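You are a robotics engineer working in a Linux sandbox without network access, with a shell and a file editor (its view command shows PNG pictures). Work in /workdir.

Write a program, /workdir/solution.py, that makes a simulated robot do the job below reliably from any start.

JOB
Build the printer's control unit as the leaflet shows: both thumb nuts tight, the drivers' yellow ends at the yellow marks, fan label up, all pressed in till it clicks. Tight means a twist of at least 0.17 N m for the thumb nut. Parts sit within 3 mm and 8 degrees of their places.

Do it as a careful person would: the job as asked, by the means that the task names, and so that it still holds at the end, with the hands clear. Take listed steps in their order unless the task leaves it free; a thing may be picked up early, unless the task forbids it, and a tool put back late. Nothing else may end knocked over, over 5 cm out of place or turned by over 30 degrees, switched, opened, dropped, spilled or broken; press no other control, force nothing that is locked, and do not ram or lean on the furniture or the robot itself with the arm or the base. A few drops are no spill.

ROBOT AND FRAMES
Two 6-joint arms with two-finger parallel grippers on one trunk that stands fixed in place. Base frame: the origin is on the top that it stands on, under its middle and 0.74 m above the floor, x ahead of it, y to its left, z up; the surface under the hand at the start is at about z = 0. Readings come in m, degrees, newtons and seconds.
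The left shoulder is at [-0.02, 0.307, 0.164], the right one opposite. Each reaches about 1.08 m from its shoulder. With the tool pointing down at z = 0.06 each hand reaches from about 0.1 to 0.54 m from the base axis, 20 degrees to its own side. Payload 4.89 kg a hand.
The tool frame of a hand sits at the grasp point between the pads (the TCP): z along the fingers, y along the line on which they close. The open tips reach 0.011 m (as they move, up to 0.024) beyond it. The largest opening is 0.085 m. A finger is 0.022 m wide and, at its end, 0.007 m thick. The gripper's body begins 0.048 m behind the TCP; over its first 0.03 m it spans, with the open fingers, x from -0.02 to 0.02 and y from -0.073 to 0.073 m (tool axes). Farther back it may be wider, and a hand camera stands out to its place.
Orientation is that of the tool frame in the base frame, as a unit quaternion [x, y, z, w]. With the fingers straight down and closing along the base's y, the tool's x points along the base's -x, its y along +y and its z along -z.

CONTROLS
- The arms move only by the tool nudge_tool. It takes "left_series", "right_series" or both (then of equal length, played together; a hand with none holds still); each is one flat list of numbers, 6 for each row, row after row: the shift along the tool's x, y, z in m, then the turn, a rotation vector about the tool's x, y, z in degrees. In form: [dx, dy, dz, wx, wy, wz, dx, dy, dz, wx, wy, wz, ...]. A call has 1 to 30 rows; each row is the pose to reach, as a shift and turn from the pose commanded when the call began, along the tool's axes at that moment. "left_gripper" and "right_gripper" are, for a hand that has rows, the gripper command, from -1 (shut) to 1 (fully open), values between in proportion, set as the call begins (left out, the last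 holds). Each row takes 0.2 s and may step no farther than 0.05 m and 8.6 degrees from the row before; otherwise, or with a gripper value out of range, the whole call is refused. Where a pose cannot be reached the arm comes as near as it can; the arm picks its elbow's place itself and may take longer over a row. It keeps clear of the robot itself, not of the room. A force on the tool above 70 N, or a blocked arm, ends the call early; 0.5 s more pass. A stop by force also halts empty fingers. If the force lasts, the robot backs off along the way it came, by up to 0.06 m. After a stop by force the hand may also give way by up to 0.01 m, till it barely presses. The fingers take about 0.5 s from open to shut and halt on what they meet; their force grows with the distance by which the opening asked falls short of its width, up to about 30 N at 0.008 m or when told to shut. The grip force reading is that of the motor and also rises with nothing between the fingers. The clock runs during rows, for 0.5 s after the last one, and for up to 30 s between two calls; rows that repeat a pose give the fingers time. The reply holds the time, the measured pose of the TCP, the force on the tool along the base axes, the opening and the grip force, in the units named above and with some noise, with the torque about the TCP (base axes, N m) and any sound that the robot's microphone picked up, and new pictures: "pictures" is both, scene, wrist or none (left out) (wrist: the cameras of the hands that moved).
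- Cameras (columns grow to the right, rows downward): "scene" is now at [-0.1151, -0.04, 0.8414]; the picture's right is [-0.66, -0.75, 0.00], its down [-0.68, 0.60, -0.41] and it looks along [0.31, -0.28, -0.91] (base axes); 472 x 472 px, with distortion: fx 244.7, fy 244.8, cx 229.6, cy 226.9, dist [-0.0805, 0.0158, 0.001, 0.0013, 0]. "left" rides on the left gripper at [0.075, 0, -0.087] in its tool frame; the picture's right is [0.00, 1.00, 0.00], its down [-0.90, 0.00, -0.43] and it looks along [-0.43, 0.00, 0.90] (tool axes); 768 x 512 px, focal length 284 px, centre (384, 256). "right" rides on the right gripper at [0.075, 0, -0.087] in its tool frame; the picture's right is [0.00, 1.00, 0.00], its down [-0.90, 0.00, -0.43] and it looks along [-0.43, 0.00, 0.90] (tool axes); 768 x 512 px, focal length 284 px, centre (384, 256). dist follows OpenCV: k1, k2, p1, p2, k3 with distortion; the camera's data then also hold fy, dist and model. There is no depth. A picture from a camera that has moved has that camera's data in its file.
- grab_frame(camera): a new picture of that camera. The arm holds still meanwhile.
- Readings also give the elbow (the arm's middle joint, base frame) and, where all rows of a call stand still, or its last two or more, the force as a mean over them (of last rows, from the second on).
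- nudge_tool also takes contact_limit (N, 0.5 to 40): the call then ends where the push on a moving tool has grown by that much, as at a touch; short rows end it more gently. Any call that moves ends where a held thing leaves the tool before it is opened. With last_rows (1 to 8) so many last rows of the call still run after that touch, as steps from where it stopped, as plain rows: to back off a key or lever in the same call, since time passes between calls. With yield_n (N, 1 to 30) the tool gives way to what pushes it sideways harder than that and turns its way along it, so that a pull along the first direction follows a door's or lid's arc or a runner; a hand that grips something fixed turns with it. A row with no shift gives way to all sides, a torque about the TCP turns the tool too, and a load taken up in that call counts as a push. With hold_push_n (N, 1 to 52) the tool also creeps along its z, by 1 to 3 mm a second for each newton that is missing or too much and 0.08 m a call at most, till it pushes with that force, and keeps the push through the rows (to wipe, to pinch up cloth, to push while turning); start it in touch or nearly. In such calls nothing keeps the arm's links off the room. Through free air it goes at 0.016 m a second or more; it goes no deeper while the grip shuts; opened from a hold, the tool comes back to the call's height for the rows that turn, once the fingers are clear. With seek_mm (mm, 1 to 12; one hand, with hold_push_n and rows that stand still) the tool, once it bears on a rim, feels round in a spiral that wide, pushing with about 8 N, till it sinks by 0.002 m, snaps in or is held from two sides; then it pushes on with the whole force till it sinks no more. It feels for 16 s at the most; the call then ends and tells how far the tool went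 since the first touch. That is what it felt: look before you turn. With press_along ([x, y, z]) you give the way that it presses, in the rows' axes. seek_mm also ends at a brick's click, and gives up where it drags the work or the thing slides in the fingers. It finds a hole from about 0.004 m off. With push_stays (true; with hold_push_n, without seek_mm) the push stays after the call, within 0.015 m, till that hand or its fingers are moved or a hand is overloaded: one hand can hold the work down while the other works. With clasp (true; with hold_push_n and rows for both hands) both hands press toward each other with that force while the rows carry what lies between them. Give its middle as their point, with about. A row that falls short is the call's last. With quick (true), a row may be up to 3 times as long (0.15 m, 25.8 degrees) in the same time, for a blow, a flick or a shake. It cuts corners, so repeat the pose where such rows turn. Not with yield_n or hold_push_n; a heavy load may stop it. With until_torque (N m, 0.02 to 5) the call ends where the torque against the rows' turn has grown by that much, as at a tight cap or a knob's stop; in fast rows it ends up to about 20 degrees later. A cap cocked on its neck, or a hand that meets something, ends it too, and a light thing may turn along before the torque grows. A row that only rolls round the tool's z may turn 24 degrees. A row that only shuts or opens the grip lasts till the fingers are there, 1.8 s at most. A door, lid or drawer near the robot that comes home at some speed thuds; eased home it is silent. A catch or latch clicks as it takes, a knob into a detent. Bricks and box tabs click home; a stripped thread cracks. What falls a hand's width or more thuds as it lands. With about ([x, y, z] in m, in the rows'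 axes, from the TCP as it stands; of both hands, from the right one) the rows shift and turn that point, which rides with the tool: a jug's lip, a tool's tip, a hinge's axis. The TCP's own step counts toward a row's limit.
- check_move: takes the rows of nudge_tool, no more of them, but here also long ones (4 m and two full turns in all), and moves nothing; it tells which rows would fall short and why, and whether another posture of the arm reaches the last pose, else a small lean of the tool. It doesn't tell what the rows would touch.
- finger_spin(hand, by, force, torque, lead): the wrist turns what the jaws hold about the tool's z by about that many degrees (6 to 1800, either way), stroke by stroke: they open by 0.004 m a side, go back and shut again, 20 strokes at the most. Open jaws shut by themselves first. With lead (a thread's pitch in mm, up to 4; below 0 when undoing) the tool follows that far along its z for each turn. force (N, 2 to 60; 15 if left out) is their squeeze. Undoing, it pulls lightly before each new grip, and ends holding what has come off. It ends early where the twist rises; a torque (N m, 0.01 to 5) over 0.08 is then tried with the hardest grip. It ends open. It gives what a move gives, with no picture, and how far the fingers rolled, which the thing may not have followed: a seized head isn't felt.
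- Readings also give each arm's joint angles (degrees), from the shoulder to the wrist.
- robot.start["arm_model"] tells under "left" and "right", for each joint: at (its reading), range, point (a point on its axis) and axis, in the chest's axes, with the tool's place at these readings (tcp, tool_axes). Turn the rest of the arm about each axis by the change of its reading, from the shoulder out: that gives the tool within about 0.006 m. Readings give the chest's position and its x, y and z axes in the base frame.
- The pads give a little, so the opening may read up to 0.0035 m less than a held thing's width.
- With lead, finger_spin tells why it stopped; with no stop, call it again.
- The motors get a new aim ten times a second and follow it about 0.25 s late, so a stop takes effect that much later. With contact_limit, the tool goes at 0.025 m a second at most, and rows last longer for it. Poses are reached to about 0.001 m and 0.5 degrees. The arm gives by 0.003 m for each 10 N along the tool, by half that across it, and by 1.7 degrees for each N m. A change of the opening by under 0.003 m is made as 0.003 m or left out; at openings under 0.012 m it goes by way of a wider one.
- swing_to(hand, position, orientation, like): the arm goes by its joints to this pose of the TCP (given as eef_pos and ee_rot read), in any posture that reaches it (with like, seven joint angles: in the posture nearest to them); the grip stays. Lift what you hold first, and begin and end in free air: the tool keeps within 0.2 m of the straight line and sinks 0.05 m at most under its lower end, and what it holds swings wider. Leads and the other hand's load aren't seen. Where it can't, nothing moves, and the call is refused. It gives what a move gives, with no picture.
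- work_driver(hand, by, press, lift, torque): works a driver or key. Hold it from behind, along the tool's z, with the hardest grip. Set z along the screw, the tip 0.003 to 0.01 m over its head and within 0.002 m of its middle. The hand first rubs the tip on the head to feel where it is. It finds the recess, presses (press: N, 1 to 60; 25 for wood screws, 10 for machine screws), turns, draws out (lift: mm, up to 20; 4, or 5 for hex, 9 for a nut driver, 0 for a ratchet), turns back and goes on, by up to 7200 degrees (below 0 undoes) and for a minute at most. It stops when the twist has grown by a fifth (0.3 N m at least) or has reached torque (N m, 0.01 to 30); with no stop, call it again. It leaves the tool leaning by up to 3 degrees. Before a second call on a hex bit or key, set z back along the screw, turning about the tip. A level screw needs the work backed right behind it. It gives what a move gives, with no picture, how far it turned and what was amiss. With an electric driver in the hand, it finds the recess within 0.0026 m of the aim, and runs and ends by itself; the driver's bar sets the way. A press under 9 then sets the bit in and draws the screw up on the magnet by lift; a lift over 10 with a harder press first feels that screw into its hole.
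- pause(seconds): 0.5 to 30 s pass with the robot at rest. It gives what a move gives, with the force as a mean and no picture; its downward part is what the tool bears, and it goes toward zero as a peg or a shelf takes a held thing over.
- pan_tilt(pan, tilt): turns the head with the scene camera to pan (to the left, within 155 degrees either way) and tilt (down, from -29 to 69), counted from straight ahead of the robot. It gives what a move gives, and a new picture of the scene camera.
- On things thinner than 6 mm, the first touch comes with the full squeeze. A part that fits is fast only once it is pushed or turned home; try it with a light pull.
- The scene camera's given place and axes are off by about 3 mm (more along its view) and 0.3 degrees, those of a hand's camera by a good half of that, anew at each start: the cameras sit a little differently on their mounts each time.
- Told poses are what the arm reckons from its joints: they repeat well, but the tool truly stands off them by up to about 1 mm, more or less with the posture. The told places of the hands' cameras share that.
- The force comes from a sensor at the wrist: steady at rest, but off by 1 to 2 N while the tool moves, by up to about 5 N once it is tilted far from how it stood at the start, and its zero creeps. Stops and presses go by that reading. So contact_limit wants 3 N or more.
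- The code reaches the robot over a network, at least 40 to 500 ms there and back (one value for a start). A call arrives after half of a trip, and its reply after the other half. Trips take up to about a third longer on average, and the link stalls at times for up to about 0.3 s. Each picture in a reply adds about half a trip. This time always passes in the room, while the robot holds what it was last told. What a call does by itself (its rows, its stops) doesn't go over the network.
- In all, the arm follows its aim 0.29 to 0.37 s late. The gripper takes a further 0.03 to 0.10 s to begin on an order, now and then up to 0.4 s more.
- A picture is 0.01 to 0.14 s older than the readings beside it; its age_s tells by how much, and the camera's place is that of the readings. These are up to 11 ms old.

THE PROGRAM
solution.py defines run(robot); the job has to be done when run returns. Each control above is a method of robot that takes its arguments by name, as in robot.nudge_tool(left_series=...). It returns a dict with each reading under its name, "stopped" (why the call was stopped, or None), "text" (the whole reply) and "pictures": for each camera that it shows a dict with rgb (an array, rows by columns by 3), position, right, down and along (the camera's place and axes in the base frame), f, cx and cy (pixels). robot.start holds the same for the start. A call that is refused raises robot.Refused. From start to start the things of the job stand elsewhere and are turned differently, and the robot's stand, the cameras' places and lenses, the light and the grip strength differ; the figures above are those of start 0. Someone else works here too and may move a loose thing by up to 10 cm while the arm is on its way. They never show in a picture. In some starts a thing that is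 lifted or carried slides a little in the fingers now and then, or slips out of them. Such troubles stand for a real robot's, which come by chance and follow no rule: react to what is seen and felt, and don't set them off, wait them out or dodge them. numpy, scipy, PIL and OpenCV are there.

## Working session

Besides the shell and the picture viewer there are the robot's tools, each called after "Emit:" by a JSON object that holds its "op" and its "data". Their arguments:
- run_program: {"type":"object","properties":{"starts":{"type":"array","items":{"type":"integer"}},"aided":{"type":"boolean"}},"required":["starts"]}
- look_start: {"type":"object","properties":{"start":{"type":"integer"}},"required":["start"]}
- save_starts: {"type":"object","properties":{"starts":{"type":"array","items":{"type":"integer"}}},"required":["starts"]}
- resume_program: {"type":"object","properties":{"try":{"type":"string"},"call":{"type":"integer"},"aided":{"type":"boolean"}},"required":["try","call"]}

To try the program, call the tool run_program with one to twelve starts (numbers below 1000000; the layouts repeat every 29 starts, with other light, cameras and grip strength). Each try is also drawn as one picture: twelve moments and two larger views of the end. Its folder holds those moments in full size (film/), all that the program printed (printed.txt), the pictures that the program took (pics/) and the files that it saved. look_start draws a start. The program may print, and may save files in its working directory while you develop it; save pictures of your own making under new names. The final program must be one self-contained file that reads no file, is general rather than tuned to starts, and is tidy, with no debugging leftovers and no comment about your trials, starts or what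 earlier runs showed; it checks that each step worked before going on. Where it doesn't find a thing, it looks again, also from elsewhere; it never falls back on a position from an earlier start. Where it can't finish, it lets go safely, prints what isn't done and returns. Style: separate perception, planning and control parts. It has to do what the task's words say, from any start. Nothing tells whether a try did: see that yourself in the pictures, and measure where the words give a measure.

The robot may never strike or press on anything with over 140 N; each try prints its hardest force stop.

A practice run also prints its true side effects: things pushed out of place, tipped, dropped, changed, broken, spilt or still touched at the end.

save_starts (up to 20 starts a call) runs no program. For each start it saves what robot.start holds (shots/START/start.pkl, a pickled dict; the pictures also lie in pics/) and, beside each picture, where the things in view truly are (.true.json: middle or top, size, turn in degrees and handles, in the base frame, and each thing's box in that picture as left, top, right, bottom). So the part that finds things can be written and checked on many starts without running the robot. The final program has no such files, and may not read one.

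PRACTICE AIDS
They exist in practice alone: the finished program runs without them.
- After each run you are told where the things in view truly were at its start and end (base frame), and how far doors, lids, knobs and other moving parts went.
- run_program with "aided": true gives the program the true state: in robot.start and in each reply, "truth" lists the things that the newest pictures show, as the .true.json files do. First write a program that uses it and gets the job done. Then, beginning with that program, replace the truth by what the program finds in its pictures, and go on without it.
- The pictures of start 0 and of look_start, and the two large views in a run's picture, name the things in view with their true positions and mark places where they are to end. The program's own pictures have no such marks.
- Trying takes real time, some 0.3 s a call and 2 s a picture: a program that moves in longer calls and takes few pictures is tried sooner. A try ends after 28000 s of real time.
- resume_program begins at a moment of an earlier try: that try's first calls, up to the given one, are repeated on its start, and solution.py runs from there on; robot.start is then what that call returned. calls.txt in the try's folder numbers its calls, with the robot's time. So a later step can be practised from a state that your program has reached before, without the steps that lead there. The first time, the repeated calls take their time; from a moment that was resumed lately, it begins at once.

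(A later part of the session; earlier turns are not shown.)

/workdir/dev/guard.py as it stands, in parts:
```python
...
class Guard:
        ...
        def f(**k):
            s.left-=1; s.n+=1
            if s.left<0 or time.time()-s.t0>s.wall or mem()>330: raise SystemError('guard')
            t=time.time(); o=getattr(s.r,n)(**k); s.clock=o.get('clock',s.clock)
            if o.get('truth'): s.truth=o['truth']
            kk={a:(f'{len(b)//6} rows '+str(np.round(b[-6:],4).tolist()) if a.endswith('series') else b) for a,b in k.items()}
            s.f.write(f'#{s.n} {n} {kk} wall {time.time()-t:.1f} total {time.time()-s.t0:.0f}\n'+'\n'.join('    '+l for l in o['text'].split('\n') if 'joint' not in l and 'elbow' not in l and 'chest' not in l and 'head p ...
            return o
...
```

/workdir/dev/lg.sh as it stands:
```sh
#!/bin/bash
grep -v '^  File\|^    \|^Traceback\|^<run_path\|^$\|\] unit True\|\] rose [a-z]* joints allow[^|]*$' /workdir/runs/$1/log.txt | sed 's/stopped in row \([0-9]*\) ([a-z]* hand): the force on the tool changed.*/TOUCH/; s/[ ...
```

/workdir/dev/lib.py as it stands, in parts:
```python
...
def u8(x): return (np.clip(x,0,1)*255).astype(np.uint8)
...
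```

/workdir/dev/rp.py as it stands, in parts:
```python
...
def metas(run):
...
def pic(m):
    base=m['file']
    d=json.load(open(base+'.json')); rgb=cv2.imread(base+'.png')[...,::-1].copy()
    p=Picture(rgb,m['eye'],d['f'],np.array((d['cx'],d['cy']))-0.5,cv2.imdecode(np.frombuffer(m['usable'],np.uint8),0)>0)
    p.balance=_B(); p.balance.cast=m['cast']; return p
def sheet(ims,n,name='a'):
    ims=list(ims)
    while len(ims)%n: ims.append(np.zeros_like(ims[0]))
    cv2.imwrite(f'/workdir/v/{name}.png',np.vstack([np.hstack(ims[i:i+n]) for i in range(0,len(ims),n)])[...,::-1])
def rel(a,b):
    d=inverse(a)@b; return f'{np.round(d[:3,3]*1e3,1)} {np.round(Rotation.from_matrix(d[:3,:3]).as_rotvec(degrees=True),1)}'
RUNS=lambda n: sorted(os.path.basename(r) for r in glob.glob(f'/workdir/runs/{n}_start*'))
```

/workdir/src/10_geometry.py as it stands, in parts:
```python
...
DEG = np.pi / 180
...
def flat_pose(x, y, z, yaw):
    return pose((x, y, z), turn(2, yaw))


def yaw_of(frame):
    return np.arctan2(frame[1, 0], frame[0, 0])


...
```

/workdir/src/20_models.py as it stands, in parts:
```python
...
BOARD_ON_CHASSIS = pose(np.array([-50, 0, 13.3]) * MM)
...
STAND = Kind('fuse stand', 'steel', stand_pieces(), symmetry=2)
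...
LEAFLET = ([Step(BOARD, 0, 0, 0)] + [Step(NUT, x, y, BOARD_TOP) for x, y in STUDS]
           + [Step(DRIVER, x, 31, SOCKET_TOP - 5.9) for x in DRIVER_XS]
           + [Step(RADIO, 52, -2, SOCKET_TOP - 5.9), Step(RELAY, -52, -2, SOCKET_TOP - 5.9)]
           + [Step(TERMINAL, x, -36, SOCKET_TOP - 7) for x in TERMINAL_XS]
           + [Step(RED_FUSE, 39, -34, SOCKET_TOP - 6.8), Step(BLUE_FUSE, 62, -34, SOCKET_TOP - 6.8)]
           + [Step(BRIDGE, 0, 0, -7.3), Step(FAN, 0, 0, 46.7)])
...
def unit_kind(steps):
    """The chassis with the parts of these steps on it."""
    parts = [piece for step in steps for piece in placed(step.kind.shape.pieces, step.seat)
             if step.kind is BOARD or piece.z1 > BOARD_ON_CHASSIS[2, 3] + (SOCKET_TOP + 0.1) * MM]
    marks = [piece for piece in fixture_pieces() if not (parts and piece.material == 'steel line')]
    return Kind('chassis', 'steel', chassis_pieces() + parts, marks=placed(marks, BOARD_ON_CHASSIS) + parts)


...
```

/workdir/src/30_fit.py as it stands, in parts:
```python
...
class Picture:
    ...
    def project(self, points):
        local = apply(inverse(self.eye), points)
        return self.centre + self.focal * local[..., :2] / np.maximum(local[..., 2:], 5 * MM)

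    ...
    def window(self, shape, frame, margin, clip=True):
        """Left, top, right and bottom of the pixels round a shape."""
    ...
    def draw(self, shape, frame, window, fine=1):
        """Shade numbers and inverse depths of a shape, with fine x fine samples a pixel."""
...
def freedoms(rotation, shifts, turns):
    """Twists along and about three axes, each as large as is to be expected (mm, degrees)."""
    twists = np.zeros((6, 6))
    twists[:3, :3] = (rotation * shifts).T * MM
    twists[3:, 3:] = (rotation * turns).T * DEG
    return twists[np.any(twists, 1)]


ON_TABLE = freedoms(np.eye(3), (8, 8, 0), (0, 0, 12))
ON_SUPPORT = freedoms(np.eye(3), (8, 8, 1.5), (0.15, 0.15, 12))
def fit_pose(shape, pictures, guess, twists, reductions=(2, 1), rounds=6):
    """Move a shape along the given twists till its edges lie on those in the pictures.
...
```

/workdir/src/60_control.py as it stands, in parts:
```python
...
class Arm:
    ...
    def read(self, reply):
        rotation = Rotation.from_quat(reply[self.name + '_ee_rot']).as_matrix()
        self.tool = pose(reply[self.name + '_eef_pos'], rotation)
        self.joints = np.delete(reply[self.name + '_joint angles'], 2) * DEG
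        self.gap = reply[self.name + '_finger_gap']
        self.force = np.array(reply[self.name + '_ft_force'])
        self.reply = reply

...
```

```bash
cd /workdir; for k in 118 125; do echo == $k; dev/lg.sh 015_start$k 150 | grep -v '\] survey\|=====\|result\|picked\|\] see .* OK\|\] examine .* OK\|^KeyE\|^ *~' | head -52; done
```

```text
== 118
1 1 2
[13 48s] refit chassis True 0.77 [-0.3 -0.3 -1.1] [-0.2 -0.4 0.2] z 0.1 0.9s
[13 48s] plan board right final lean 20 20 w 16.0 area 282 [0.3115 -0.4981] 8.1s
[19 75s] inhand board 0.65 [-4.6 -0.3 6.3] [0. -6.6 -0.]
[19 75s] refit chassis True 0.86 [-0.4 0.2 1.4] [-0.1 0.4 -0.1] z 1.2 0.7s
[20 85s] inhand board 0.62 [-4.5 -0.1 6.7] [-0. -6.7 0.]
[20 85s] refit chassis True 0.84 [0.1 -0.1 -1.1] [0. 0. 0.] z 0.1 0.6s
[24 100s] walled True 0.2
[24 100s] feed board True short 0.0 calls 3 [0. 0.5 0.3] [0. -0.1 -0.1] tool [0.1 0.5 -0.]
[26 103s] press [8] calls 1 click False moved [-0.2 -0.1 -0.1] gap 0.016
[26 103s] let_go board foot z 13.4 F [0.2 1.4 -0.5]
[29 109s] plan thumb nut right table lean 20 20 w 23.6 area 226 [0.242 -0.306] 3.8s
[35 128s] inhand thumb nut 0.74 [0.4 -0. 0.2] [0. 0. 0.]
[37 133s] let_go thumb nut foot z -0.1 F [-0.4 -0.2 0.7]
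[39 136s] plan thumb nut left final lean 0 0 w 23.6 area 159 [0.2741 -0.417] 0.4s
[46 157s] inhand thumb nut 0.71 [-0.2 -0.4 0.] [0. 0. 0.]
[46 157s] refit chassis True 0.64 [0.6 -0.5 0.8] [-0.2 -0.2 0.1] z 1.1 1.4s
[47 161s] inhand thumb nut 0.63 [-0.2 0.1 -0.] [0. 0. 0.]
[47 161s] refit chassis True 0.63 [0.3 0. -0.] [0.1 0. 0.] z 1.0 2.6s
[50 169s] feel thumb nut True rim 11.0 probes 1 moved [-1. -0.3 -2.2] F [0.3 0.2 -1.2]
[51 171s] feed thumb nut True short 0.0 calls 3 [-0.5 -0.5 4.6] [0.1 -0. -0.6] tool [-0.5 -0.5 -0.]
[54 333s] spin True calls 3 moved [0.4 0.2 -2.6] the twist at the wrist rose to the torque asked for
[58 343s] bear thumb nut left -0.1 gap 0.0
[60 348s] plan thumb nut right final lean 0 0 w 23.6 area 159 [0.3489 -0.5793] 0.5s
[68 372s] inhand thumb nut 0.69 [0.5 -0.7 0.2] [0. 0. 0.]
[68 372s] refit chassis True 0.48 [-0.9 -0.1 -1.] [0.2 0.3 -0.3] z -0.2 2.2s
[69 376s] inhand thumb nut 0.61 [0.4 -0.6 0.1] [0. 0. 0.]
[69 376s] refit chassis True 0.55 [0.1 0.3 0.4] [-0.1 0. -0.] z 0.2 3.1s
[71 384s] feed thumb nut True short 0.0 calls 1 [-1.1 0.1 5.1] [0.2 0.3 0.2] tool [0.1 -1.1 -0.]
[74 547s] spin True calls 3 moved [-0.8 1.1 -3.4] the twist at the wrist rose to the torque asked for
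[78 556s] bear thumb nut right 0.1 gap 0.0
[80 562s] plan driver right table lean 41 56 w 20.7 area 12 [0.062 -0.645] 0.5s
[86 580s] inhand driver 0.72 [1.1 -0.1 0.9] [0. 0. 0.]
[88 586s] let_go driver foot z -0.3 F [2.4 1.3 3.4]
[90 589s] plan driver right final lean 20 20 w 12.0 area 138 [0.3469 -0.4362] 0.2s
[97 606s] inhand driver 0.5 [-5. -0. 7.2] [-0. -2.7 -0.]
[97 606s] refit chassis True 0.77 [-0.2 -1.1 0.2] [-0.1 0.1 0.9] z 0.4 0.8s
[98 609s] inhand driver 0.59 [8.3 0.1 -0.7] [0. 11.9 -0.]
[98 609s] refit chassis True 0.77 [0.2 -0.2 -0.4] [0. -0. -0.1] z -0.0 0.9s
[102 617s] walled False 7.6
[131 676s] feel driver False rim 7.3 probes 29 moved [0.2 -0.1 1.9] F [0.4 0.1 0.]
[131 676s] feed driver False short 0.0 calls 32 [0.3 -0.2 9.1] [0.2 0.2 -0.2] tool [1.4 -0.3 -0.]
== 125
1 1 2
[12 55s] refit chassis True 0.77 [1.2 -0.5 -2.6] [-0. -0.4 0.3] z -0.5 3.2s
[12 55s] plan board right final lean 0 0 w 16.0 area 323 [0.3297 -0.3812] 10.4s
[19 82s] inhand board 0.7 [0. 0.3 0.1] [0. 0. 0.]
[19 82s] refit chassis True 0.77 [2.9 -2.7 1.1] [-0. 0.4 -0.4] z 0.2 0.8s
[20 88s] inhand board 0.79 [0. 0.9 0.] [0. 0. 0.]
[20 88s] refit chassis True 0.85 [-2.3 3.1 -0.2] [-0.1 0. 0.4] z 0.0 2.0s
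[24 100s] feel board True rim 13.3 probes 2 moved [0.1 -0.6 -2.3] F [0.1 0.3 -0.8]
[25 103s] feed board True short 0.0 calls 4 [-0.6 -0.3 -0.5] [-0.2 -0. -0.2] tool [0.6 -0.3 0.]
[27 106s] press [8] calls 1 click False moved [0.2 0. 0.] gap 0.016
[27 106s] let_go board foot z 12.6 F [-0.5 0.1 -0.3]
[30 114s] plan thumb nut right final lean 0 0 w 23.6 area 159 [0.2887 -0.303] 0.8s
[36 131s] inhand thumb nut 0.64 [0.9 1.5 0.3] [0. 0. 0.]
[36 131s] refit chassis True 0.7 [1.6 -0.1 -1.9] [0.3 -1.2 -0.1] z -0.9 2.0s
[37 135s] inhand thumb nut 0.69 [1. 1.4 0.3] [0. 0. 0.]
[37 135s] refit chassis True 0.73 [0.3 -0.2 -0.1] [0.2 0.1 -0.1] z -1.0 1.4s
[38 138s] TROUBLE the right hand met something ['carry_out', 'move_on', 'seat_part', 'insert', 'reach', 'creep']
[39 142s] inhand thumb nut 0.9 [0.2 0.7 0.1] [0. 0. 0.]
[41 148s] let_go thumb nut foot z -0.3 F [-0.5 -0.8 -0.6]
[58 209s] refit chassis True 0.69 [1.3 0.4 -0.5] [-0.3 0.9 -0.1] z -0.5 0.8s
[59 214s] plan thumb nut right final lean 0 0 w 23.6 area 159 [0.289 -0.3028] 1.0s
[65 231s] inhand thumb nut 0.67 [0. 1.2 0.2] [0. 0. 0.]
[65 231s] refit chassis True 0.7 [1.6 -0.3 -1.7] [0.2 -1.3 0.1] z -1.0 1.4s
[66 235s] inhand thumb nut 0.65 [0.3 1.7 0.2] [0. 0. 0.]
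[66 235s] refit chassis True 0.73 [0.4 -0. 0.2] [0.1 0.1 -0.1] z -0.9 1.7s
[97 306s] feel thumb nut False rim 8.7 probes 29 moved [0. 0.6 2.7] F [-0.7 -0.1 -1.5]
[97 306s] feed thumb nut False short 0.0 calls 30 [0.1 -0.2 11.4] [-0.1 -0. 0.2] tool [-0.2 0.1 -0.]
```

```bash
cd /workdir; cat > dev/t74.py <<'E'
exec(open('/workdir/dev/rp.py').read())
# t74 run n,n,.. [step index] : unit fit round the seat
r=sys.argv[1]; N=list(map(int,sys.argv[2].split(','))); M=metas(r); ims=[]; half=int(sys.argv[3]) if len(sys.argv)>3 else 110
for m in M:
    if m['tag']=='refit' and m['n'] in N:
        kind=unit_kind(LEAFLET[:m['done']]) if m['kind']=='chassis' else STAND; p=pic(m); st=LEAFLET[m['done']]
        c=np.round(p.project((m['frame']@st.seat)[:3,3] if m['kind']=='chassis' else m['frame'][:3,3])).astype(int); w=(c[0]-half,c[1]-half,c[0]+half,c[1]+half); f=max(1,750//(2*half))
        Mx=np.array([[f,0,-w[0]*f+(f-1)/2],[0,f,-w[1]*f+(f-1)/2]],float)
        im=cv2.warpAffine(u8((p.rgb/255.)**0.7),Mx,(2*half*f,2*half*f),flags=cv2.INTER_CUBIC)
        sh,_=p.draw(kind.marks,m['frame'],w,f); e=(sh!=np.roll(sh,1,0))|(sh!=np.roll(sh,1,1)); e&=cv2.warpAffine(np.uint8(p.usable),Mx,im.shape[1::-1])>0
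        im[e]=(im[e]*0.45+np.array([255,0,255])*0.55).astype(np.uint8); ims.append(im)
sheet(ims,2)
E
python dev/t74.py 015_start125 65,66; grep -A7 '^#3[78] \|^#6[78] \|^#69 ' runs/015_start125/calls.log | cut -c1-220 | grep -v 'torque\|grasp_force\|ee_rot'
```

```text
#37 nudge_tool {'right_series': '6 rows [-0.0015, -0.0003, 0.0229, 0.0127, 0.2121, 0.1273]', 'contact_limit': 8, 'pictures': 'wrist'} wall 4.2 total 185
    clock: 134.9
    left_eef_pos: [0.3882, 0.3304, 0.3075]
    left_ft_force: [-0.7, 0.0, -0.9]
    left_finger_gap: 0.0853
--
#38 nudge_tool {'right_series': '3 rows [-0.0003, 0.0005, 0.0068, -0.097, -0.0525, 0.2115]', 'contact_limit': 8} wall 3.6 total 191
    clock: 138.3
    left_eef_pos: [0.3883, 0.3304, 0.3075]
    left_ft_force: [-0.5, 0.2, -0.7]
    left_finger_gap: 0.0853
--
#67 nudge_tool {'right_series': '3 rows [-0.0005, -0.0002, 0.0063, -0.0134, -0.0556, 0.1488]', 'contact_limit': 8} wall 4.1 total 302
    clock: 238.8
    left_eef_pos: [0.3886, 0.3303, 0.3067]
    left_ft_force: [-0.8, -0.3, -0.5]
    left_finger_gap: 0.0853
--
#68 nudge_tool {'right_series': '14 rows [-0.0001, 0.0, 0.0163, 0.0, 0.0, 0.0]', 'contact_limit': 4} wall 3.2 total 305
    clock: 241.0
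    left_eef_pos: [0.3886, 0.3303, 0.3067]
    left_ft_force: [-0.6, 0.1, -0.5]
    left_finger_gap: 0.0853
--
#69 nudge_tool {'right_series': '6 rows [-0.0007, 0.0, 0.0022, 0.0, 0.0, 0.0]'} wall 3.7 total 309
    clock: 243.2
    left_eef_pos: [0.3886, 0.3303, 0.3067]
    left_ft_force: [-0.5, -0.2, -0.7]
    left_finger_gap: 0.0853
```

View /workdir/v/a.png

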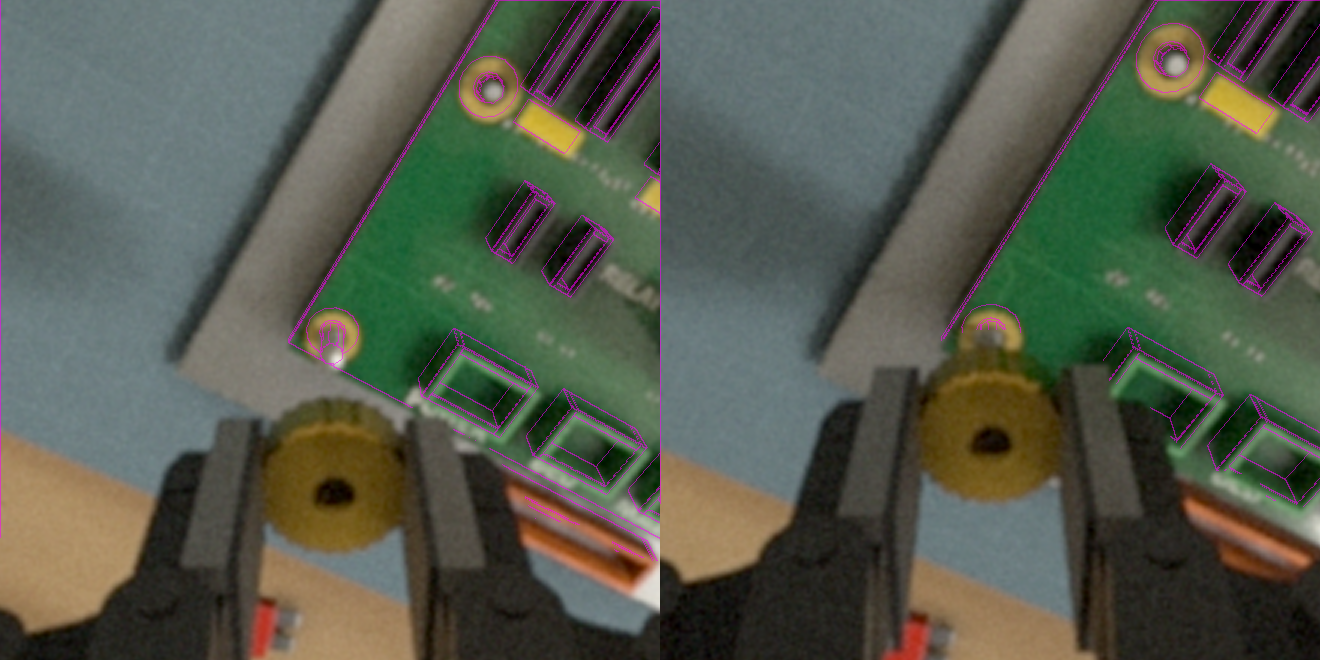

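```bash
cd /workdir; cat > dev/cl.py <<'E'
import sys,re
# cl.py run lo hi : compact call log
t=open(f'/workdir/runs/{sys.argv[1]}/calls.log').read(); lo,hi=int(sys.argv[2]),int(sys.argv[3])
for b in re.split(r'^#',t,flags=re.M)[1:]:
    n=int(b.split()[0])
    if lo<=n<=hi:
        L=b.split('\n'); h='left' if "'left" in L[0] else 'right'; D={}; X=[]
        for l in L[1:]:
            k,_,v=l.strip().partition(': ')
            if k.startswith(('left_','right_','clock')): D[k]=v
            elif l.strip() and 'joints allow' not in l: X.append(l.strip()[:150])
        a=re.sub(r" wall.*|nudge_tool |'|_series","",L[0])
        a=re.sub(r'(-?\d+\.\d\d)\d+(?=(, -?[\d.]+){0,2}\])',r'\1',a)
        print(a[:125],'->',D.get(h+'_eef_pos'),'F',D.get(h+'_ft_force'),'g',D.get(h+'_finger_gap'),*X)
E
python dev/cl.py 015_start125 36 38; python dev/cl.py 015_start125 66 76;python dev/cl.py 015_start125 95 99; python dev/cl.py 015_start116 35 40
```

```text
36 {right: 12 rows [0.1703, -0.1037, -0.0351, -0.01, -0.05, 84.70], quick: True, pictures: wrist} -> [0.2887, -0.3031, 0.0896] F [-0.5, -0.6, -0.8] g 0.0239
37 {right: 6 rows [-0.0015, -0.0003, 0.0229, 0.01, 0.21, 0.12], contact_limit: 8, pictures: wrist} -> [0.287, -0.3033, 0.0671] F [-1.0, 0.1, -0.5] g 0.0239
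38 {right: 3 rows [-0.0003, 0.0005, 0.0068, -0.09, -0.05, 0.21], contact_limit: 8} -> [0.2878, -0.3046, 0.0628] F [0.0, 0.1, 0.0] g 0.0239 stopped in row 3 (right hand): the force on the tool changed by as much as was asked; the commanded pose now lies on the row's line, as far along as t
66 {right: 6 rows [-0.001, -0.0001, 0.0231, 0.11, 0.15, -0.04], contact_limit: 8, pictures: wrist} -> [0.2883, -0.303, 0.0666] F [0.1, -0.8, -0.9] g 0.0221
67 {right: 3 rows [-0.0005, -0.0002, 0.0063, -0.01, -0.05, 0.14], contact_limit: 8} -> [0.2876, -0.3026, 0.0607] F [-1.1, -0.4, -0.4] g 0.0221
68 {right: 14 rows [-0.0001, 0.0, 0.0163, 0.0, 0.0, 0.0], contact_limit: 4} -> [0.2873, -0.3028, 0.0553] F [-0.9, -0.6, -0.7] g 0.0221 stopped in row 6 (right hand): the force on the tool changed by as much as was asked; the commanded pose now lies on the row's line, as far along as t
69 {right: 6 rows [-0.0007, 0.0, 0.0022, 0.0, 0.0, 0.0]} -> [0.2868, -0.3031, 0.0552] F [-6.3, 1.7, 6.1] g 0.0221
70 {right: 6 rows [0.0014, -0.0, 0.0, 0.0, 0.0, 0.0]} -> [0.2878, -0.3028, 0.0552] F [-6.9, 1.6, 6.4] g 0.0221
71 {right: 6 rows [-0.0007, -0.0007, -0.0, 0.0, 0.0, 0.0]} -> [0.288, -0.3023, 0.0552] F [-2.0, -0.5, 5.4] g 0.0221
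72 {right: 6 rows [0.0, 0.0014, 0.0, 0.0, 0.0, 0.0]} -> [0.2883, -0.303, 0.0553] F [-0.7, 2.4, 5.1] g 0.0221
73 {right: 6 rows [-0.0007, -0.0014, -0.0, 0.0, 0.0, 0.0]} -> [0.2873, -0.3028, 0.0554] F [-1.4, -0.1, 6.1] g 0.0221
74 {right: 6 rows [-0.0, 0.0014, 0.0, 0.0, 0.0, 0.0]} -> [0.2875, -0.3031, 0.0554] F [-0.8, 3.6, 5.0] g 0.0221
75 {right: 6 rows [0.0014, -0.0014, 0.0, 0.0, 0.0, 0.0]} -> [0.2882, -0.3024, 0.0554] F [-0.7, -0.1, 4.3] g 0.0221
76 {right: 6 rows [-0.0, 0.0014, 0.0, 0.0, 0.0, 0.0]} -> [0.2883, -0.3028, 0.0554] F [-4.7, 1.4, 5.7] g 0.0221
95 {right: 6 rows [-0.0035, -0.0021, -0.0, 0.0, 0.0, 0.0]} -> [0.2868, -0.3029, 0.055] F [3.0, -0.7, 1.2] g 0.0221
96 {right: 6 rows [0.0, 0.0028, 0.0, 0.0, 0.0, 0.0]} -> [0.2875, -0.3032, 0.0551] F [-1.8, 3.8, 3.5] g 0.0221
97 {right: 1 rows [0.0014, -0.0014, -0.0042, 0.0, 0.0, 0.0]} -> [0.2876, -0.3033, 0.058] F [-0.7, -0.1, -1.5] g 0.0221
98 grab_frame {camera: right} -> None F None g None taken
35 {left: 6 rows [0.0002, 0.0003, 0.0231, -0.0, 0.02, 0.04], contact_limit: 8, pictures: wrist} -> [0.2686, -0.3605, 0.0663] F [-0.3, 0.1, -0.3] g 0.024
36 {left: 2 rows [-0.0002, 0.0004, 0.0029, -0.00, -0.03, -0.13], contact_limit: 8} -> [0.2684, -0.3613, 0.0634] F [0.1, 0.2, 0.0] g 0.024
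37 {left: 14 rows [0.0001, -0.0, 0.016, 0.0, 0.0, 0.0], contact_limit: 4} -> [0.2689, -0.3609, 0.0616] F [0.5, 0.5, 0.7] g 0.024 stopped in row 5 (left hand): the force on the tool changed by as much as was asked; the commanded pose now lies on the row's line, as far along as th
38 {left: 6 rows [-0.0007, 0.0, 0.0022, 0.0, 0.0, 0.0]} -> [0.2676, -0.3615, 0.0626] F [-0.6, 1.9, 6.2] g 0.024
39 {left: 6 rows [0.0014, 0.0, -0.0, 0.0, 0.0, 0.0]} -> [0.2689, -0.3606, 0.0599] F [-0.1, 0.7, 0.1] g 0.024
40 {left: 11 rows [0.0, 0.0, 0.012, 0.0, 0.0, 0.0], contact_limit: 4} -> [0.2687, -0.3603, 0.0553] F [-0.3, 1.0, 0.4] g 0.024 stopped in row 6 (left hand): the force on the tool changed by as much as was asked; the commanded pose now lies on the row's line, as far along as th
```

```bash
cd /workdir; cat > dev/t75.py <<'E'
exec(open('/workdir/dev/rp.py').read())
V={'tilt':ON_SUPPORT,'z':freedoms(np.eye(3),(8,8,1.5),(0,0,12)),'flat':ON_TABLE}
UK={}
for r in RUNS(sys.argv[1]):
    M=[m for m in metas(r) if m['tag']=='refit' and m['kind']=='chassis'][:int(sys.argv[2])]
    if len(M)<3: continue
    R=[]
    for m in M:
        d=m['done']; k=UK.setdefault(d,unit_kind(LEAFLET[:d])); p=pic(m); g=flat_pose(*m['frame'][:2,3],0,yaw_of(m['frame']))
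        R.append({v:fit_pose(k.marks,[p],g,t,(2,1),5) for v,t in V.items()})
    xy=np.median([x['z'][0][:2,3] for x in R],0); yaw=np.median([yaw_of(x['z'][0]) for x in R]); ref=flat_pose(*xy,0,yaw)
    print(r,xy*1e3,[t['centre'] for t in M[0]['truth'] if 'chassis' in t['name']])
    for m,x in zip(M,R):
        s=LEAFLET[m['done']].seat
        print(m['n'],m['hand'][0],m['done'],f"h{m['eye'][2,3]*1e3:.0f}",*[f"| {v} {l:.2f} {np.round(((f@s)[:3,3]-(ref@s)[:3,3])*1e3,1)}" for v,(f,l) in x.items()])
E
time python dev/t75.py 015 9 | sed 's/  */ /g; s/\[ /[/g; s/ \]/]/g'
```

```text
015_start116 [310.112 -488.041] [[0.31, -0.488, 0.02]]
12 r 0 h214 | tilt 0.78 [1. -0. -0.5] | z 0.78 [0.9 -0.2 -0.2] | flat 0.78 [0.9 -0.1 0.]
19 l 0 h204 | tilt 0.95 [0.3 0. 1.3] | z 0.95 [0.3 -0. 1.3] | flat 0.95 [-0.2 0.4 0.]
20 l 0 h186 | tilt 0.91 [-0.1 0.3 -0.8] | z 0.91 [-0.1 0.4 -0.8] | flat 0.87 [-0.2 0.3 0.]
34 l 1 h179 | tilt 0.66 [-0.1 -1.1 0.1] | z 0.66 [-0.2 -1. 0.2] | flat 0.66 [-0.2 -1.1 0.]
35 l 1 h156 | tilt 0.65 [-0.4 -1.1 0.1] | z 0.66 [-0.4 -1. 0.2] | flat 0.65 [-0.4 -1.2 0.]
56 r 2 h177 | tilt 0.53 [0.5 -0.3 -0.2] | z 0.52 [0.5 -0.3 -0.4] | flat 0.52 [0.7 -0.3 0.]
57 r 2 h158 | tilt 0.54 [0.4 -0.1 0.] | z 0.53 [0.4 -0. -0.3] | flat 0.53 [0.6 -0. 0.]
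85 r 3 h177 | tilt 0.69 [-1.8 0.7 -0.4] | z 0.69 [-1.8 0.7 -0.4] | flat 0.68 [-1.9 0.9 0.]
86 r 3 h155 | tilt 0.64 [-1.7 0.9 -0.2] | z 0.64 [-1.8 0.9 -0.1] | flat 0.64 [-1.8 1. 0.]
015_start117 [268.936 -82.091] [[0.269, -0.082, 0.02]]
14 r 0 h215 | tilt 0.76 [-0.5 0.1 -0.6] | z 0.75 [-0.5 0. -0.2] | flat 0.75 [-0.5 0.1 0.]
35 r 0 h214 | tilt 0.76 [-0.3 0.1 -0.6] | z 0.75 [-0.3 -0. -0.3] | flat 0.74 [-0.3 0.1 0.]
42 l 0 h204 | tilt 0.93 [0.3 -0.8 0.2] | z 0.93 [0.3 -0.8 0.2] | flat 0.93 [0.3 -0.8 0.]
43 l 0 h184 | tilt 0.90 [-0.1 0.1 -1.] | z 0.90 [-0. 0.1 -1.] | flat 0.84 [-0. 0. 0.]
56 l 1 h180 | tilt 0.59 [1. -1. -0.4] | z 0.58 [0.9 -1. -0.3] | flat 0.58 [0.9 -1.1 0.]
57 l 1 h159 | tilt 0.57 [1. -0.8 -0.4] | z 0.57 [0.9 -0.8 -0.2] | flat 0.57 [0.9 -0.9 0.]
78 l 2 h181 | tilt 0.45 [-3.1 3.8 4.4] | z 0.45 [-3.3 4. 5.] | flat 0.37 [-0.3 0.9 0.]
97 r 2 h213 | tilt 0.69 [1. 0.4 0.2] | z 0.69 [1. 0.4 0.2] | flat 0.69 [1. 0.4 0.]
106 l 2 h181 | tilt 0.46 [-3.2 3.7 4.3] | z 0.46 [-3.2 3.9 4.8] | flat 0.42 [-0.8 0.9 0.]
015_start118 [307.91 -547.692] [[0.308, -0.548, 0.02]]
13 r 0 h214 | tilt 0.78 [0.3 -0.3 -0.2] | z 0.76 [0.2 -0.5 0.] | flat 0.77 [0.3 -0.5 0.]
19 r 0 h197 | tilt 0.86 [0.5 0.1 1.1] | z 0.86 [0.5 0.1 1.1] | flat 0.84 [0.4 0.1 0.]
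20 r 0 h191 | tilt 0.84 [0.4 0.1 -0.] | z 0.84 [0.4 0.1 -0.] | flat 0.84 [0.4 0.2 0.]
46 l 1 h175 | tilt 0.64 [-0.1 -0.5 0.7] | z 0.64 [-0.1 -0.3 1.1] | flat 0.61 [-0.2 -0.9 0.]
47 l 1 h156 | tilt 0.63 [-0.1 -0.8 0.6] | z 0.63 [-0. -0.6 1.1] | flat 0.59 [-0.2 -1.3 0.]
68 r 2 h172 | tilt 0.48 [-0.4 -0. -0.1] | z 0.48 [-0.4 0. -0.1] | flat 0.48 [-0.3 -0.1 0.]
69 r 2 h153 | tilt 0.55 [-0.3 -0.2 0.1] | z 0.55 [-0.1 -0.2 0.3] | flat 0.55 [-0.3 0. 0.]
97 r 3 h197 | tilt 0.77 [-1.5 0.6 0.6] | z 0.77 [-1.6 0.5 0.3] | flat 0.77 [-1.6 0.4 0.]
98 r 3 h185 | tilt 0.77 [-1.6 0.4 0.1] | z 0.77 [-1.7 0.4 -0.] | flat 0.77 [-1.7 0.4 0.]
015_start119 [327.289 -132.368] [[0.327, -0.132, 0.02]]
21 l 0 h180 | tilt 0.58 [6.2 -11.2 0.3] | z 0.58 [6.2 -11.2 0.3] | flat 0.59 [6.3 -11.3 0.]
22 l 0 h164 | tilt 0.75 [-0.2 0.2 0.1] | z 0.75 [-0.2 0.2 0.1] | flat 0.76 [-0.2 0.2 0.]
35 l 1 h179 | tilt 0.52 [0.4 0.2 -1.7] | z 0.51 [0.3 0.4 -1.2] | flat 0.49 [0.1 1.6 0.]
36 l 1 h157 | tilt 0.59 [0.6 0.1 0.1] | z 0.57 [0.5 0.1 -0.1] | flat 0.58 [0.4 0.2 0.]
53 l 2 h178 | tilt 0.53 [-0.7 -0.1 0.3] | z 0.54 [-0.6 0. 0.2] | flat 0.53 [-0.6 0. 0.]
54 l 2 h159 | tilt 0.51 [-0.6 -0.1 0.5] | z 0.51 [-0.6 0. 0.3] | flat 0.50 [-0.7 0. 0.]
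015_start121 [272.929 -93.546] [[0.273, -0.094, 0.02]]
12 r 0 h215 | tilt 0.76 [0.7 0.1 -0.4] | z 0.74 [0.7 -0. -0.2] | flat 0.74 [0.7 0.1 0.]
19 l 0 h206 | tilt 0.91 [-0.3 -1.1 0.1] | z 0.91 [-0.3 -1.1 0.1] | flat 0.91 [-0.3 -1.1 0.]
20 l 0 h186 | tilt 0.86 [-0.9 -1.3 -1.2] | z 0.86 [-0.9 -1.3 -1.2] | flat 0.79 [-0.9 -1.5 0.]
47 r 1 h213 | tilt 0.68 [0.6 0.1 -0.1] | z 0.68 [0.6 0.1 0.2] | flat 0.68 [0.6 0.1 0.]
58 l 1 h176 | tilt 0.62 [-1. -0.1 0.] | z 0.62 [-1.1 -0.1 -0.] | flat 0.62 [-1.1 -0.1 0.]
59 l 1 h152 | tilt 0.61 [-0.8 0. -0.2] | z 0.62 [-0.8 0.1 -0.1] | flat 0.62 [-0.8 0.1 0.]
79 r 1 h215 | tilt 0.69 [0.7 0.1 0.1] | z 0.69 [0.6 0. 0.3] | flat 0.69 [0.6 -0. 0.]
107 r 1 h214 | tilt 0.68 [0.6 0.2 -0.] | z 0.68 [0.5 0.2 0.1] | flat 0.68 [0.5 0.2 0.]
015_start122 [323.369 -444.079] [[0.323, -0.444, 0.02]]
12 r 0 h215 | tilt 0.74 [0.3 -0.1 0.1] | z 0.73 [0.3 -0.2 0.4] | flat 0.73 [0.4 -0.4 0.]
19 l 0 h180 | tilt 0.57 [-1.9 -7.1 0.] | z 0.66 [-1.5 -8.2 0.1] | flat 0.70 [-1.4 -8.8 0.]
20 l 0 h161 | tilt 0.85 [-0.3 0.1 -0.1] | z 0.85 [-0.3 0.1 -0.1] | flat 0.85 [-0.4 0.1 0.]
33 l 1 h178 | tilt 0.64 [-0.4 -0.2 -0.] | z 0.64 [-0.4 -0.1 0.2] | flat 0.64 [-0.4 -0.2 0.]
34 l 1 h159 | tilt 0.63 [-0.4 -0.1 -0.1] | z 0.64 [-0.3 0.1 0.3] | flat 0.62 [-0.4 -0.1 0.]
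52 r 2 h177 | tilt 0.53 [0.9 -1.4 0.2] | z 0.53 [1. -1.3 -0.] | flat 0.53 [1. -1.3 0.]
53 r 2 h157 | tilt 0.55 [0.6 -1.3 0.5] | z 0.54 [0.6 -1.2 0.1] | flat 0.54 [0.6 -1.2 0.]
92 r 3 h179 | tilt 0.70 [-4.2 1.1 0.3] | z 0.70 [-4.3 1.2 0.6] | flat 0.70 [-4.2 0.9 0.]
93 r 3 h157 | tilt 0.64 [-4.3 1.5 0.3] | z 0.64 [-4.3 1.6 0.7] | flat 0.63 [-4.3 1.2 0.]
015_start123 [266.485 -90.377] [[0.266, -0.09, 0.02]]
12 r 0 h215 | tilt 0.76 [-0.1 0.3 -1.6] | z 0.75 [-0. 0.1 -1.6] | flat 0.72 [-0.1 0.8 0.]
29 r 0 h217 | tilt 0.74 [0.1 0.1 -1.6] | z 0.73 [0.1 0. -1.4] | flat 0.70 [-0. 0.6 0.]
44 r 0 h216 | tilt 0.77 [-0.1 0.1 -1.6] | z 0.76 [-0.1 -0.1 -1.4] | flat 0.72 [-0.2 0.5 0.]
59 r 0 h215 | tilt 0.74 [0.1 0.1 -1.7] | z 0.73 [0.1 -0. -1.5] | flat 0.71 [0. 0.6 0.]
015_start125 [328.74 -432.567] [[0.329, -0.432, 0.02]]
12 r 0 h214 | tilt 0.77 [-0.1 1.3 -0.8] | z 0.76 [-0.1 1.3 -0.5] | flat 0.76 [-0.2 1.4 0.]
19 r 0 h182 | tilt 0.70 [-3. -3.5 0.3] | z 0.71 [-3. -3.5 0.2] | flat 0.71 [-3.1 -3.5 0.]
20 r 0 h163 | tilt 0.84 [0.3 0.7 0.1] | z 0.84 [0.2 0.7 0.1] | flat 0.84 [0.3 0.7 0.]
36 r 1 h179 | tilt 0.70 [0.1 -0.9 -3.7] | z 0.66 [0.1 -0.1 -1.6] | flat 0.54 [-0.1 -0.6 0.]
37 r 1 h157 | tilt 0.73 [0. -1.1 -3.8] | z 0.46 [-0.2 -0.7 -0.6] | flat 0.58 [-0.3 -0.7 0.]
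58 r 1 h212 | tilt 0.69 [0.4 0.9 -0.2] | z 0.69 [0.4 0.9 -0.4] | flat 0.69 [0.4 1. 0.]
65 r 1 h179 | tilt 0.70 [-0. -0.7 -3.8] | z 0.67 [-0.1 0. -1.7] | flat 0.56 [-0.3 -0.4 0.]
66 r 1 h157 | tilt 0.73 [0.1 -1. -3.4] | z 0.70 [-0. -0. -1.2] | flat 0.57 [-0.2 -0.8 0.]
real	2m4.841s
user	2m55.177s
sys	0m2.595s
```

```bash
cd /workdir; cat > dev/t76.py <<'E'
exec(open('/workdir/dev/rp.py').read())
ims=[]
for a in sys.argv[1:]:
    r,n=a.split(':'); m=[m for m in metas(r) if m['tag']=='refit' and m['n']==int(n)][0]
    k=unit_kind(LEAFLET[:m['done']]); p=pic(m); g=flat_pose(*m['before'][:2,3],0,yaw_of(m['before'])); f,l=fit_pose(k.marks,[p],g,ON_TABLE,(2,1),6)
    im=cv2.resize(u8((p.rgb/255.)**0.7),None,fx=2,fy=2,interpolation=cv2.INTER_CUBIC); sh,_=p.draw(k.marks,f,(0,0,768,512),2); e=(sh!=np.roll(sh,1,0))|(sh!=np.roll(sh,1,1))
    us=cv2.resize(np.uint8(p.usable),None,fx=2,fy=2)>0; im[~us]//=2; e&=us; im[e]=(im[e]*0.5+np.array([255,0,255])*0.5).astype(np.uint8)
    l_,t_,r_,b_=p.window(k.marks,f,5); c=np.clip([(l_+r_)-380,(t_+b_)-380],0,(1536-760,1024-760)); ims.append(im[c[1]:c[1]+760,c[0]:c[0]+760]); print(l)
sheet(ims,2)
E
python dev/t76.py 015_start125:37 015_start117:78
```

```text
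0.5801060199737549
0.36885619163513184
```

View /workdir/v/a.png

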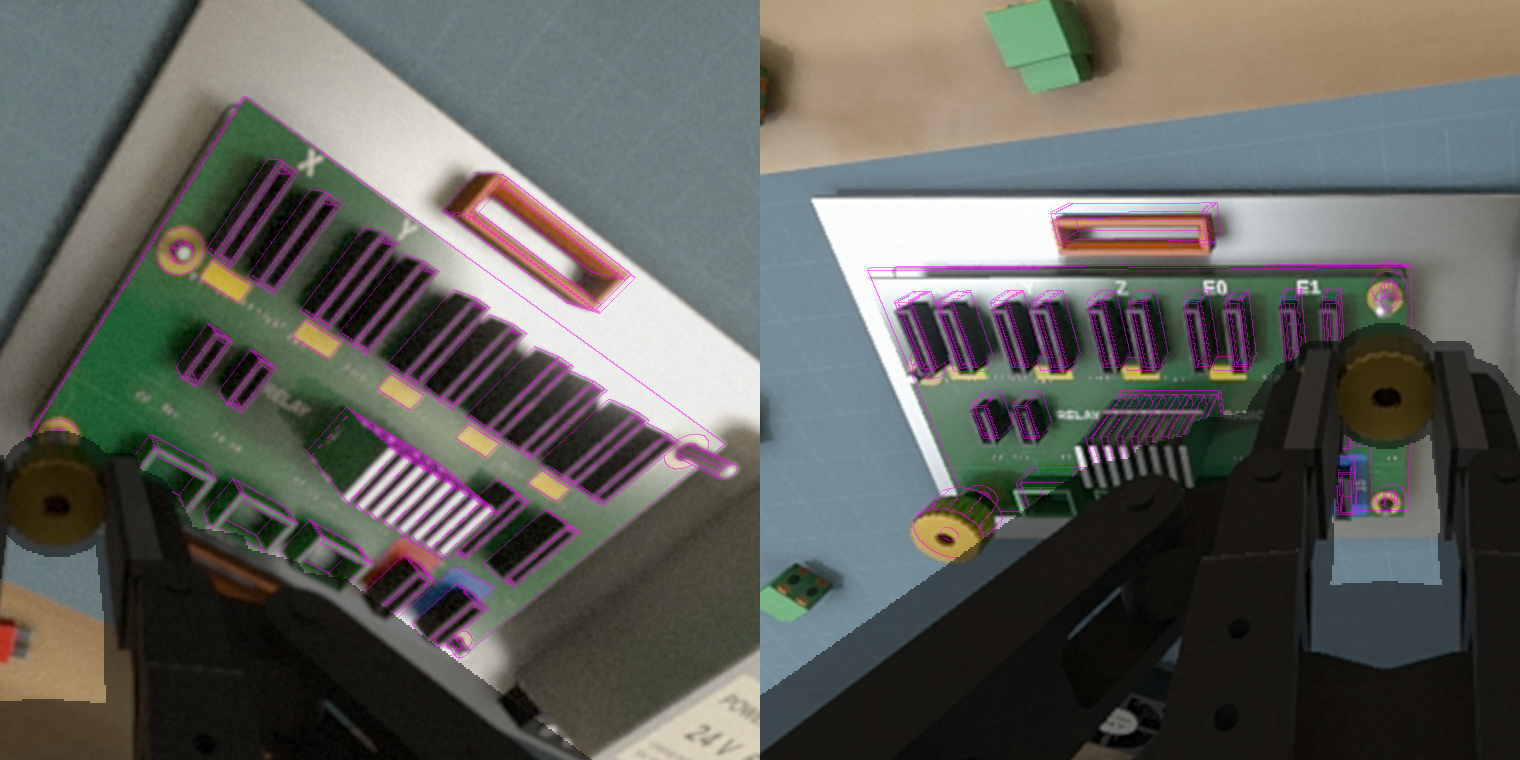

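```bash
cd /workdir; dev/lg.sh 015_start117 150 | grep -v '\] survey\|=====\|result\|\] see .* OK\|\] examine .* OK\|^KeyE\|^ *~' | head -36; cat > dev/t77.py <<'E'
exec(open('/workdir/dev/rp.py').read())
for a in sys.argv[1:]:
    r,n=a.split(':'); m=[m for m in metas(r) if m['tag']=='refit' and m['n']==int(n)][0]
    k=unit_kind(LEAFLET[:m['done']]); p=pic(m); g=flat_pose(*m['before'][:2,3],0,yaw_of(m['before'])); print(a,g[:3,3]*1e3,yaw_of(g)/DEG,[(t['centre'],t['yaw'],t['tilt']) for t in m['truth'] if 'chassis' in t['name'] or 'board' in t['name']])
    for name,sh in (('marks',k.marks),('shape',k.shape)):
      for tw,T in (('flat',ON_TABLE),('free',freedoms(np.eye(3),(8,8,8),(2,2,12)))):
        f,l=fit_pose(sh,[p],g,T,(8,4,2,1),8); print(name,tw,round(l,2),rel(g@BOARD_ON_CHASSIS,f@BOARD_ON_CHASSIS))
E
python dev/t77.py 015_start125:37 015_start117:78 015_start117:79
```

```text
1 1 2
[14 54s] refit chassis True 0.76 [0.9 1.7 -1.3] [0. 0.3 0.1] z -0.9 1.5s
[14 54s] plan board left final lean 20 20 w 16.0 area 282 [0.2625 -0.1316] 13.5s
[20 78s] picked 0.0161
[21 80s] TROUBLE the left arm did not get there (stopped in row 5 (left hand): the held thing left the tool; the commanded pose is now the measured on
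[35 131s] refit chassis True 0.76 [0.8 1.7 -1.] [0.1 -0.1 0.2] z -0.9 1.3s
[35 131s] plan board left final lean 20 20 w 16.0 area 282 [0.2626 -0.1316] 0.3s
[41 152s] picked 0.0161
[42 156s] inhand board 0.66 [0.3 0.3 0.1] [0. 0. 0.]
[42 156s] refit chassis True 0.93 [-1. -0.7 0.8] [0.1 -0.4 0.3] z 0.2 1.1s
[43 160s] inhand board 0.71 [0.1 0.3 0.] [0. 0. 0.]
[43 160s] refit chassis True 0.9 [1. 0.4 -1.2] [-0. 0.1 -0.6] z -1.1 0.8s
[45 167s] feed board True short 0.0 calls 1 [0.1 -0.2 0.8] [-0.1 -0.1 -0.2] tool [0.2 -0.2 -0.]
[47 169s] press [8] calls 1 click False moved [0.1 -0.2 0.1] gap 0.0161
[47 169s] let_go board foot z 12.8 F [0.9 -0.5 -0.8]
[50 177s] plan thumb nut left final lean 0 0 w 23.6 area 159 [0.2958 -0.2144] 0.8s
[55 191s] picked 0.0231
[56 194s] inhand thumb nut 0.76 [0.3 -0.1 0.2] [0. 0. 0.]
[56 194s] refit chassis True 0.59 [-0.7 -1.6 0.7] [0.2 -0. -0.] z -0.3 5.2s
[57 200s] inhand thumb nut 0.71 [0.8 -0.1 0.2] [0. 0. 0.]
[57 200s] refit chassis True 0.57 [0.2 0. 0.1] [0. -0.1 -0.] z -0.2 5.0s
[61 212s] feel thumb nut True rim 13.2 probes 2 moved [1.1 -0.4 -2.3] F [-0.5 -0.4 0.3]
[62 214s] feed thumb nut True short 0.0 calls 4 [0.1 0.9 5.9] [-0. -0. 0.1] tool [0.8 0.1 -0.]
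[65 373s] spin True calls 3 moved [-0.3 0.1 -4.5] the twist at the wrist rose to the torque asked for
[69 383s] bear thumb nut left 1.0 gap 0.0
[71 388s] plan thumb nut left final lean 0 0 w 23.6 area 159 [0.2315 -0.0495] 0.3s
[77 402s] picked 0.0231
[78 405s] inhand thumb nut 0.67 [0.7 -0.2 0.1] [0. 0. 0.]
[78 405s] refit chassis False 0.48 [0. 0. 0.] [0. 0. 0.] z -0.2 2.6s
[78 405s] TROUBLE the chassis is not where it was ['carry_out', 'move_on', 'seat_part', 'insert']
[79 410s] inhand thumb nut 0.88 [0.1 0.2 0.1] [0. 0. 0.]
[81 416s] let_go thumb nut foot z -0.1 F [-0.4 -0.5 2.4]
[97 466s] refit chassis True 0.69 [1.3 1.5 0.2] [-0.1 0. -0.] z 0.2 0.6s
[98 469s] plan thumb nut left final lean 0 0 w 23.6 area 159 [0.2306 -0.0488] 0.6s
[105 489s] picked 0.0231
[106 492s] inhand thumb nut 0.67 [0.9 -0.3 0.2] [0. 0. 0.]
015_start125:37 [ 328.939 -433.687    0.   ] -91.2163638372471 [([0.329, -0.432, 0.02], -91.0, 0), ([0.33, -0.382, 0.028], -91.0, 0), ([0.465, -0.491, 0.008], -139.0, 0)]
marks flat 0.68 [-2.4 -0.5  0. ] [ 0.   0.  -0.1]
marks free 0.64 [ 0.1 -0.7 -2.1] [-0.7 -1.2 -0.7]
shape flat 0.38 [-0.6 -0.3  0. ] [ 0.  0. -0.]
shape free 0.53 [-0.3 -0.2 -1.5] [ 1.5 -0.4  0. ]
015_start117:78 [270.634 -82.659   0.   ] 82.78479659632526 [([0.27, -0.082, 0.02], 83.0, 0), ([0.264, -0.132, 0.028], 83.0, 0), ([0.441, -0.208, 0.008], 55.0, 0)]
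marks flat 0.37 [1.1 2.6 0. ] [0.  0.  0.4]
marks free 0.45 [5.2 5.3 4.8] [0.4 0.9 0.4]
shape flat 0.42 [-0.2  0.   0. ] [0.  0.  0.4]
shape free 0.45 [0.4 0.3 0.8] [-0.1  0.4  0.3]Traceback (most recent call last):
  File "/workdir/dev/t77.py", line 3, in <module>
    r,n=a.split(':'); m=[m for m in metas(r) if m['tag']=='refit' and m['n']==int(n)][0]
                        ~~~~~~~~~~~~~~~~~~~~~~~~~~~~~~~~~~~~~~~~~~~~~~~~~~~~~~~~~~~~~^^^
IndexError: list index out of range
```

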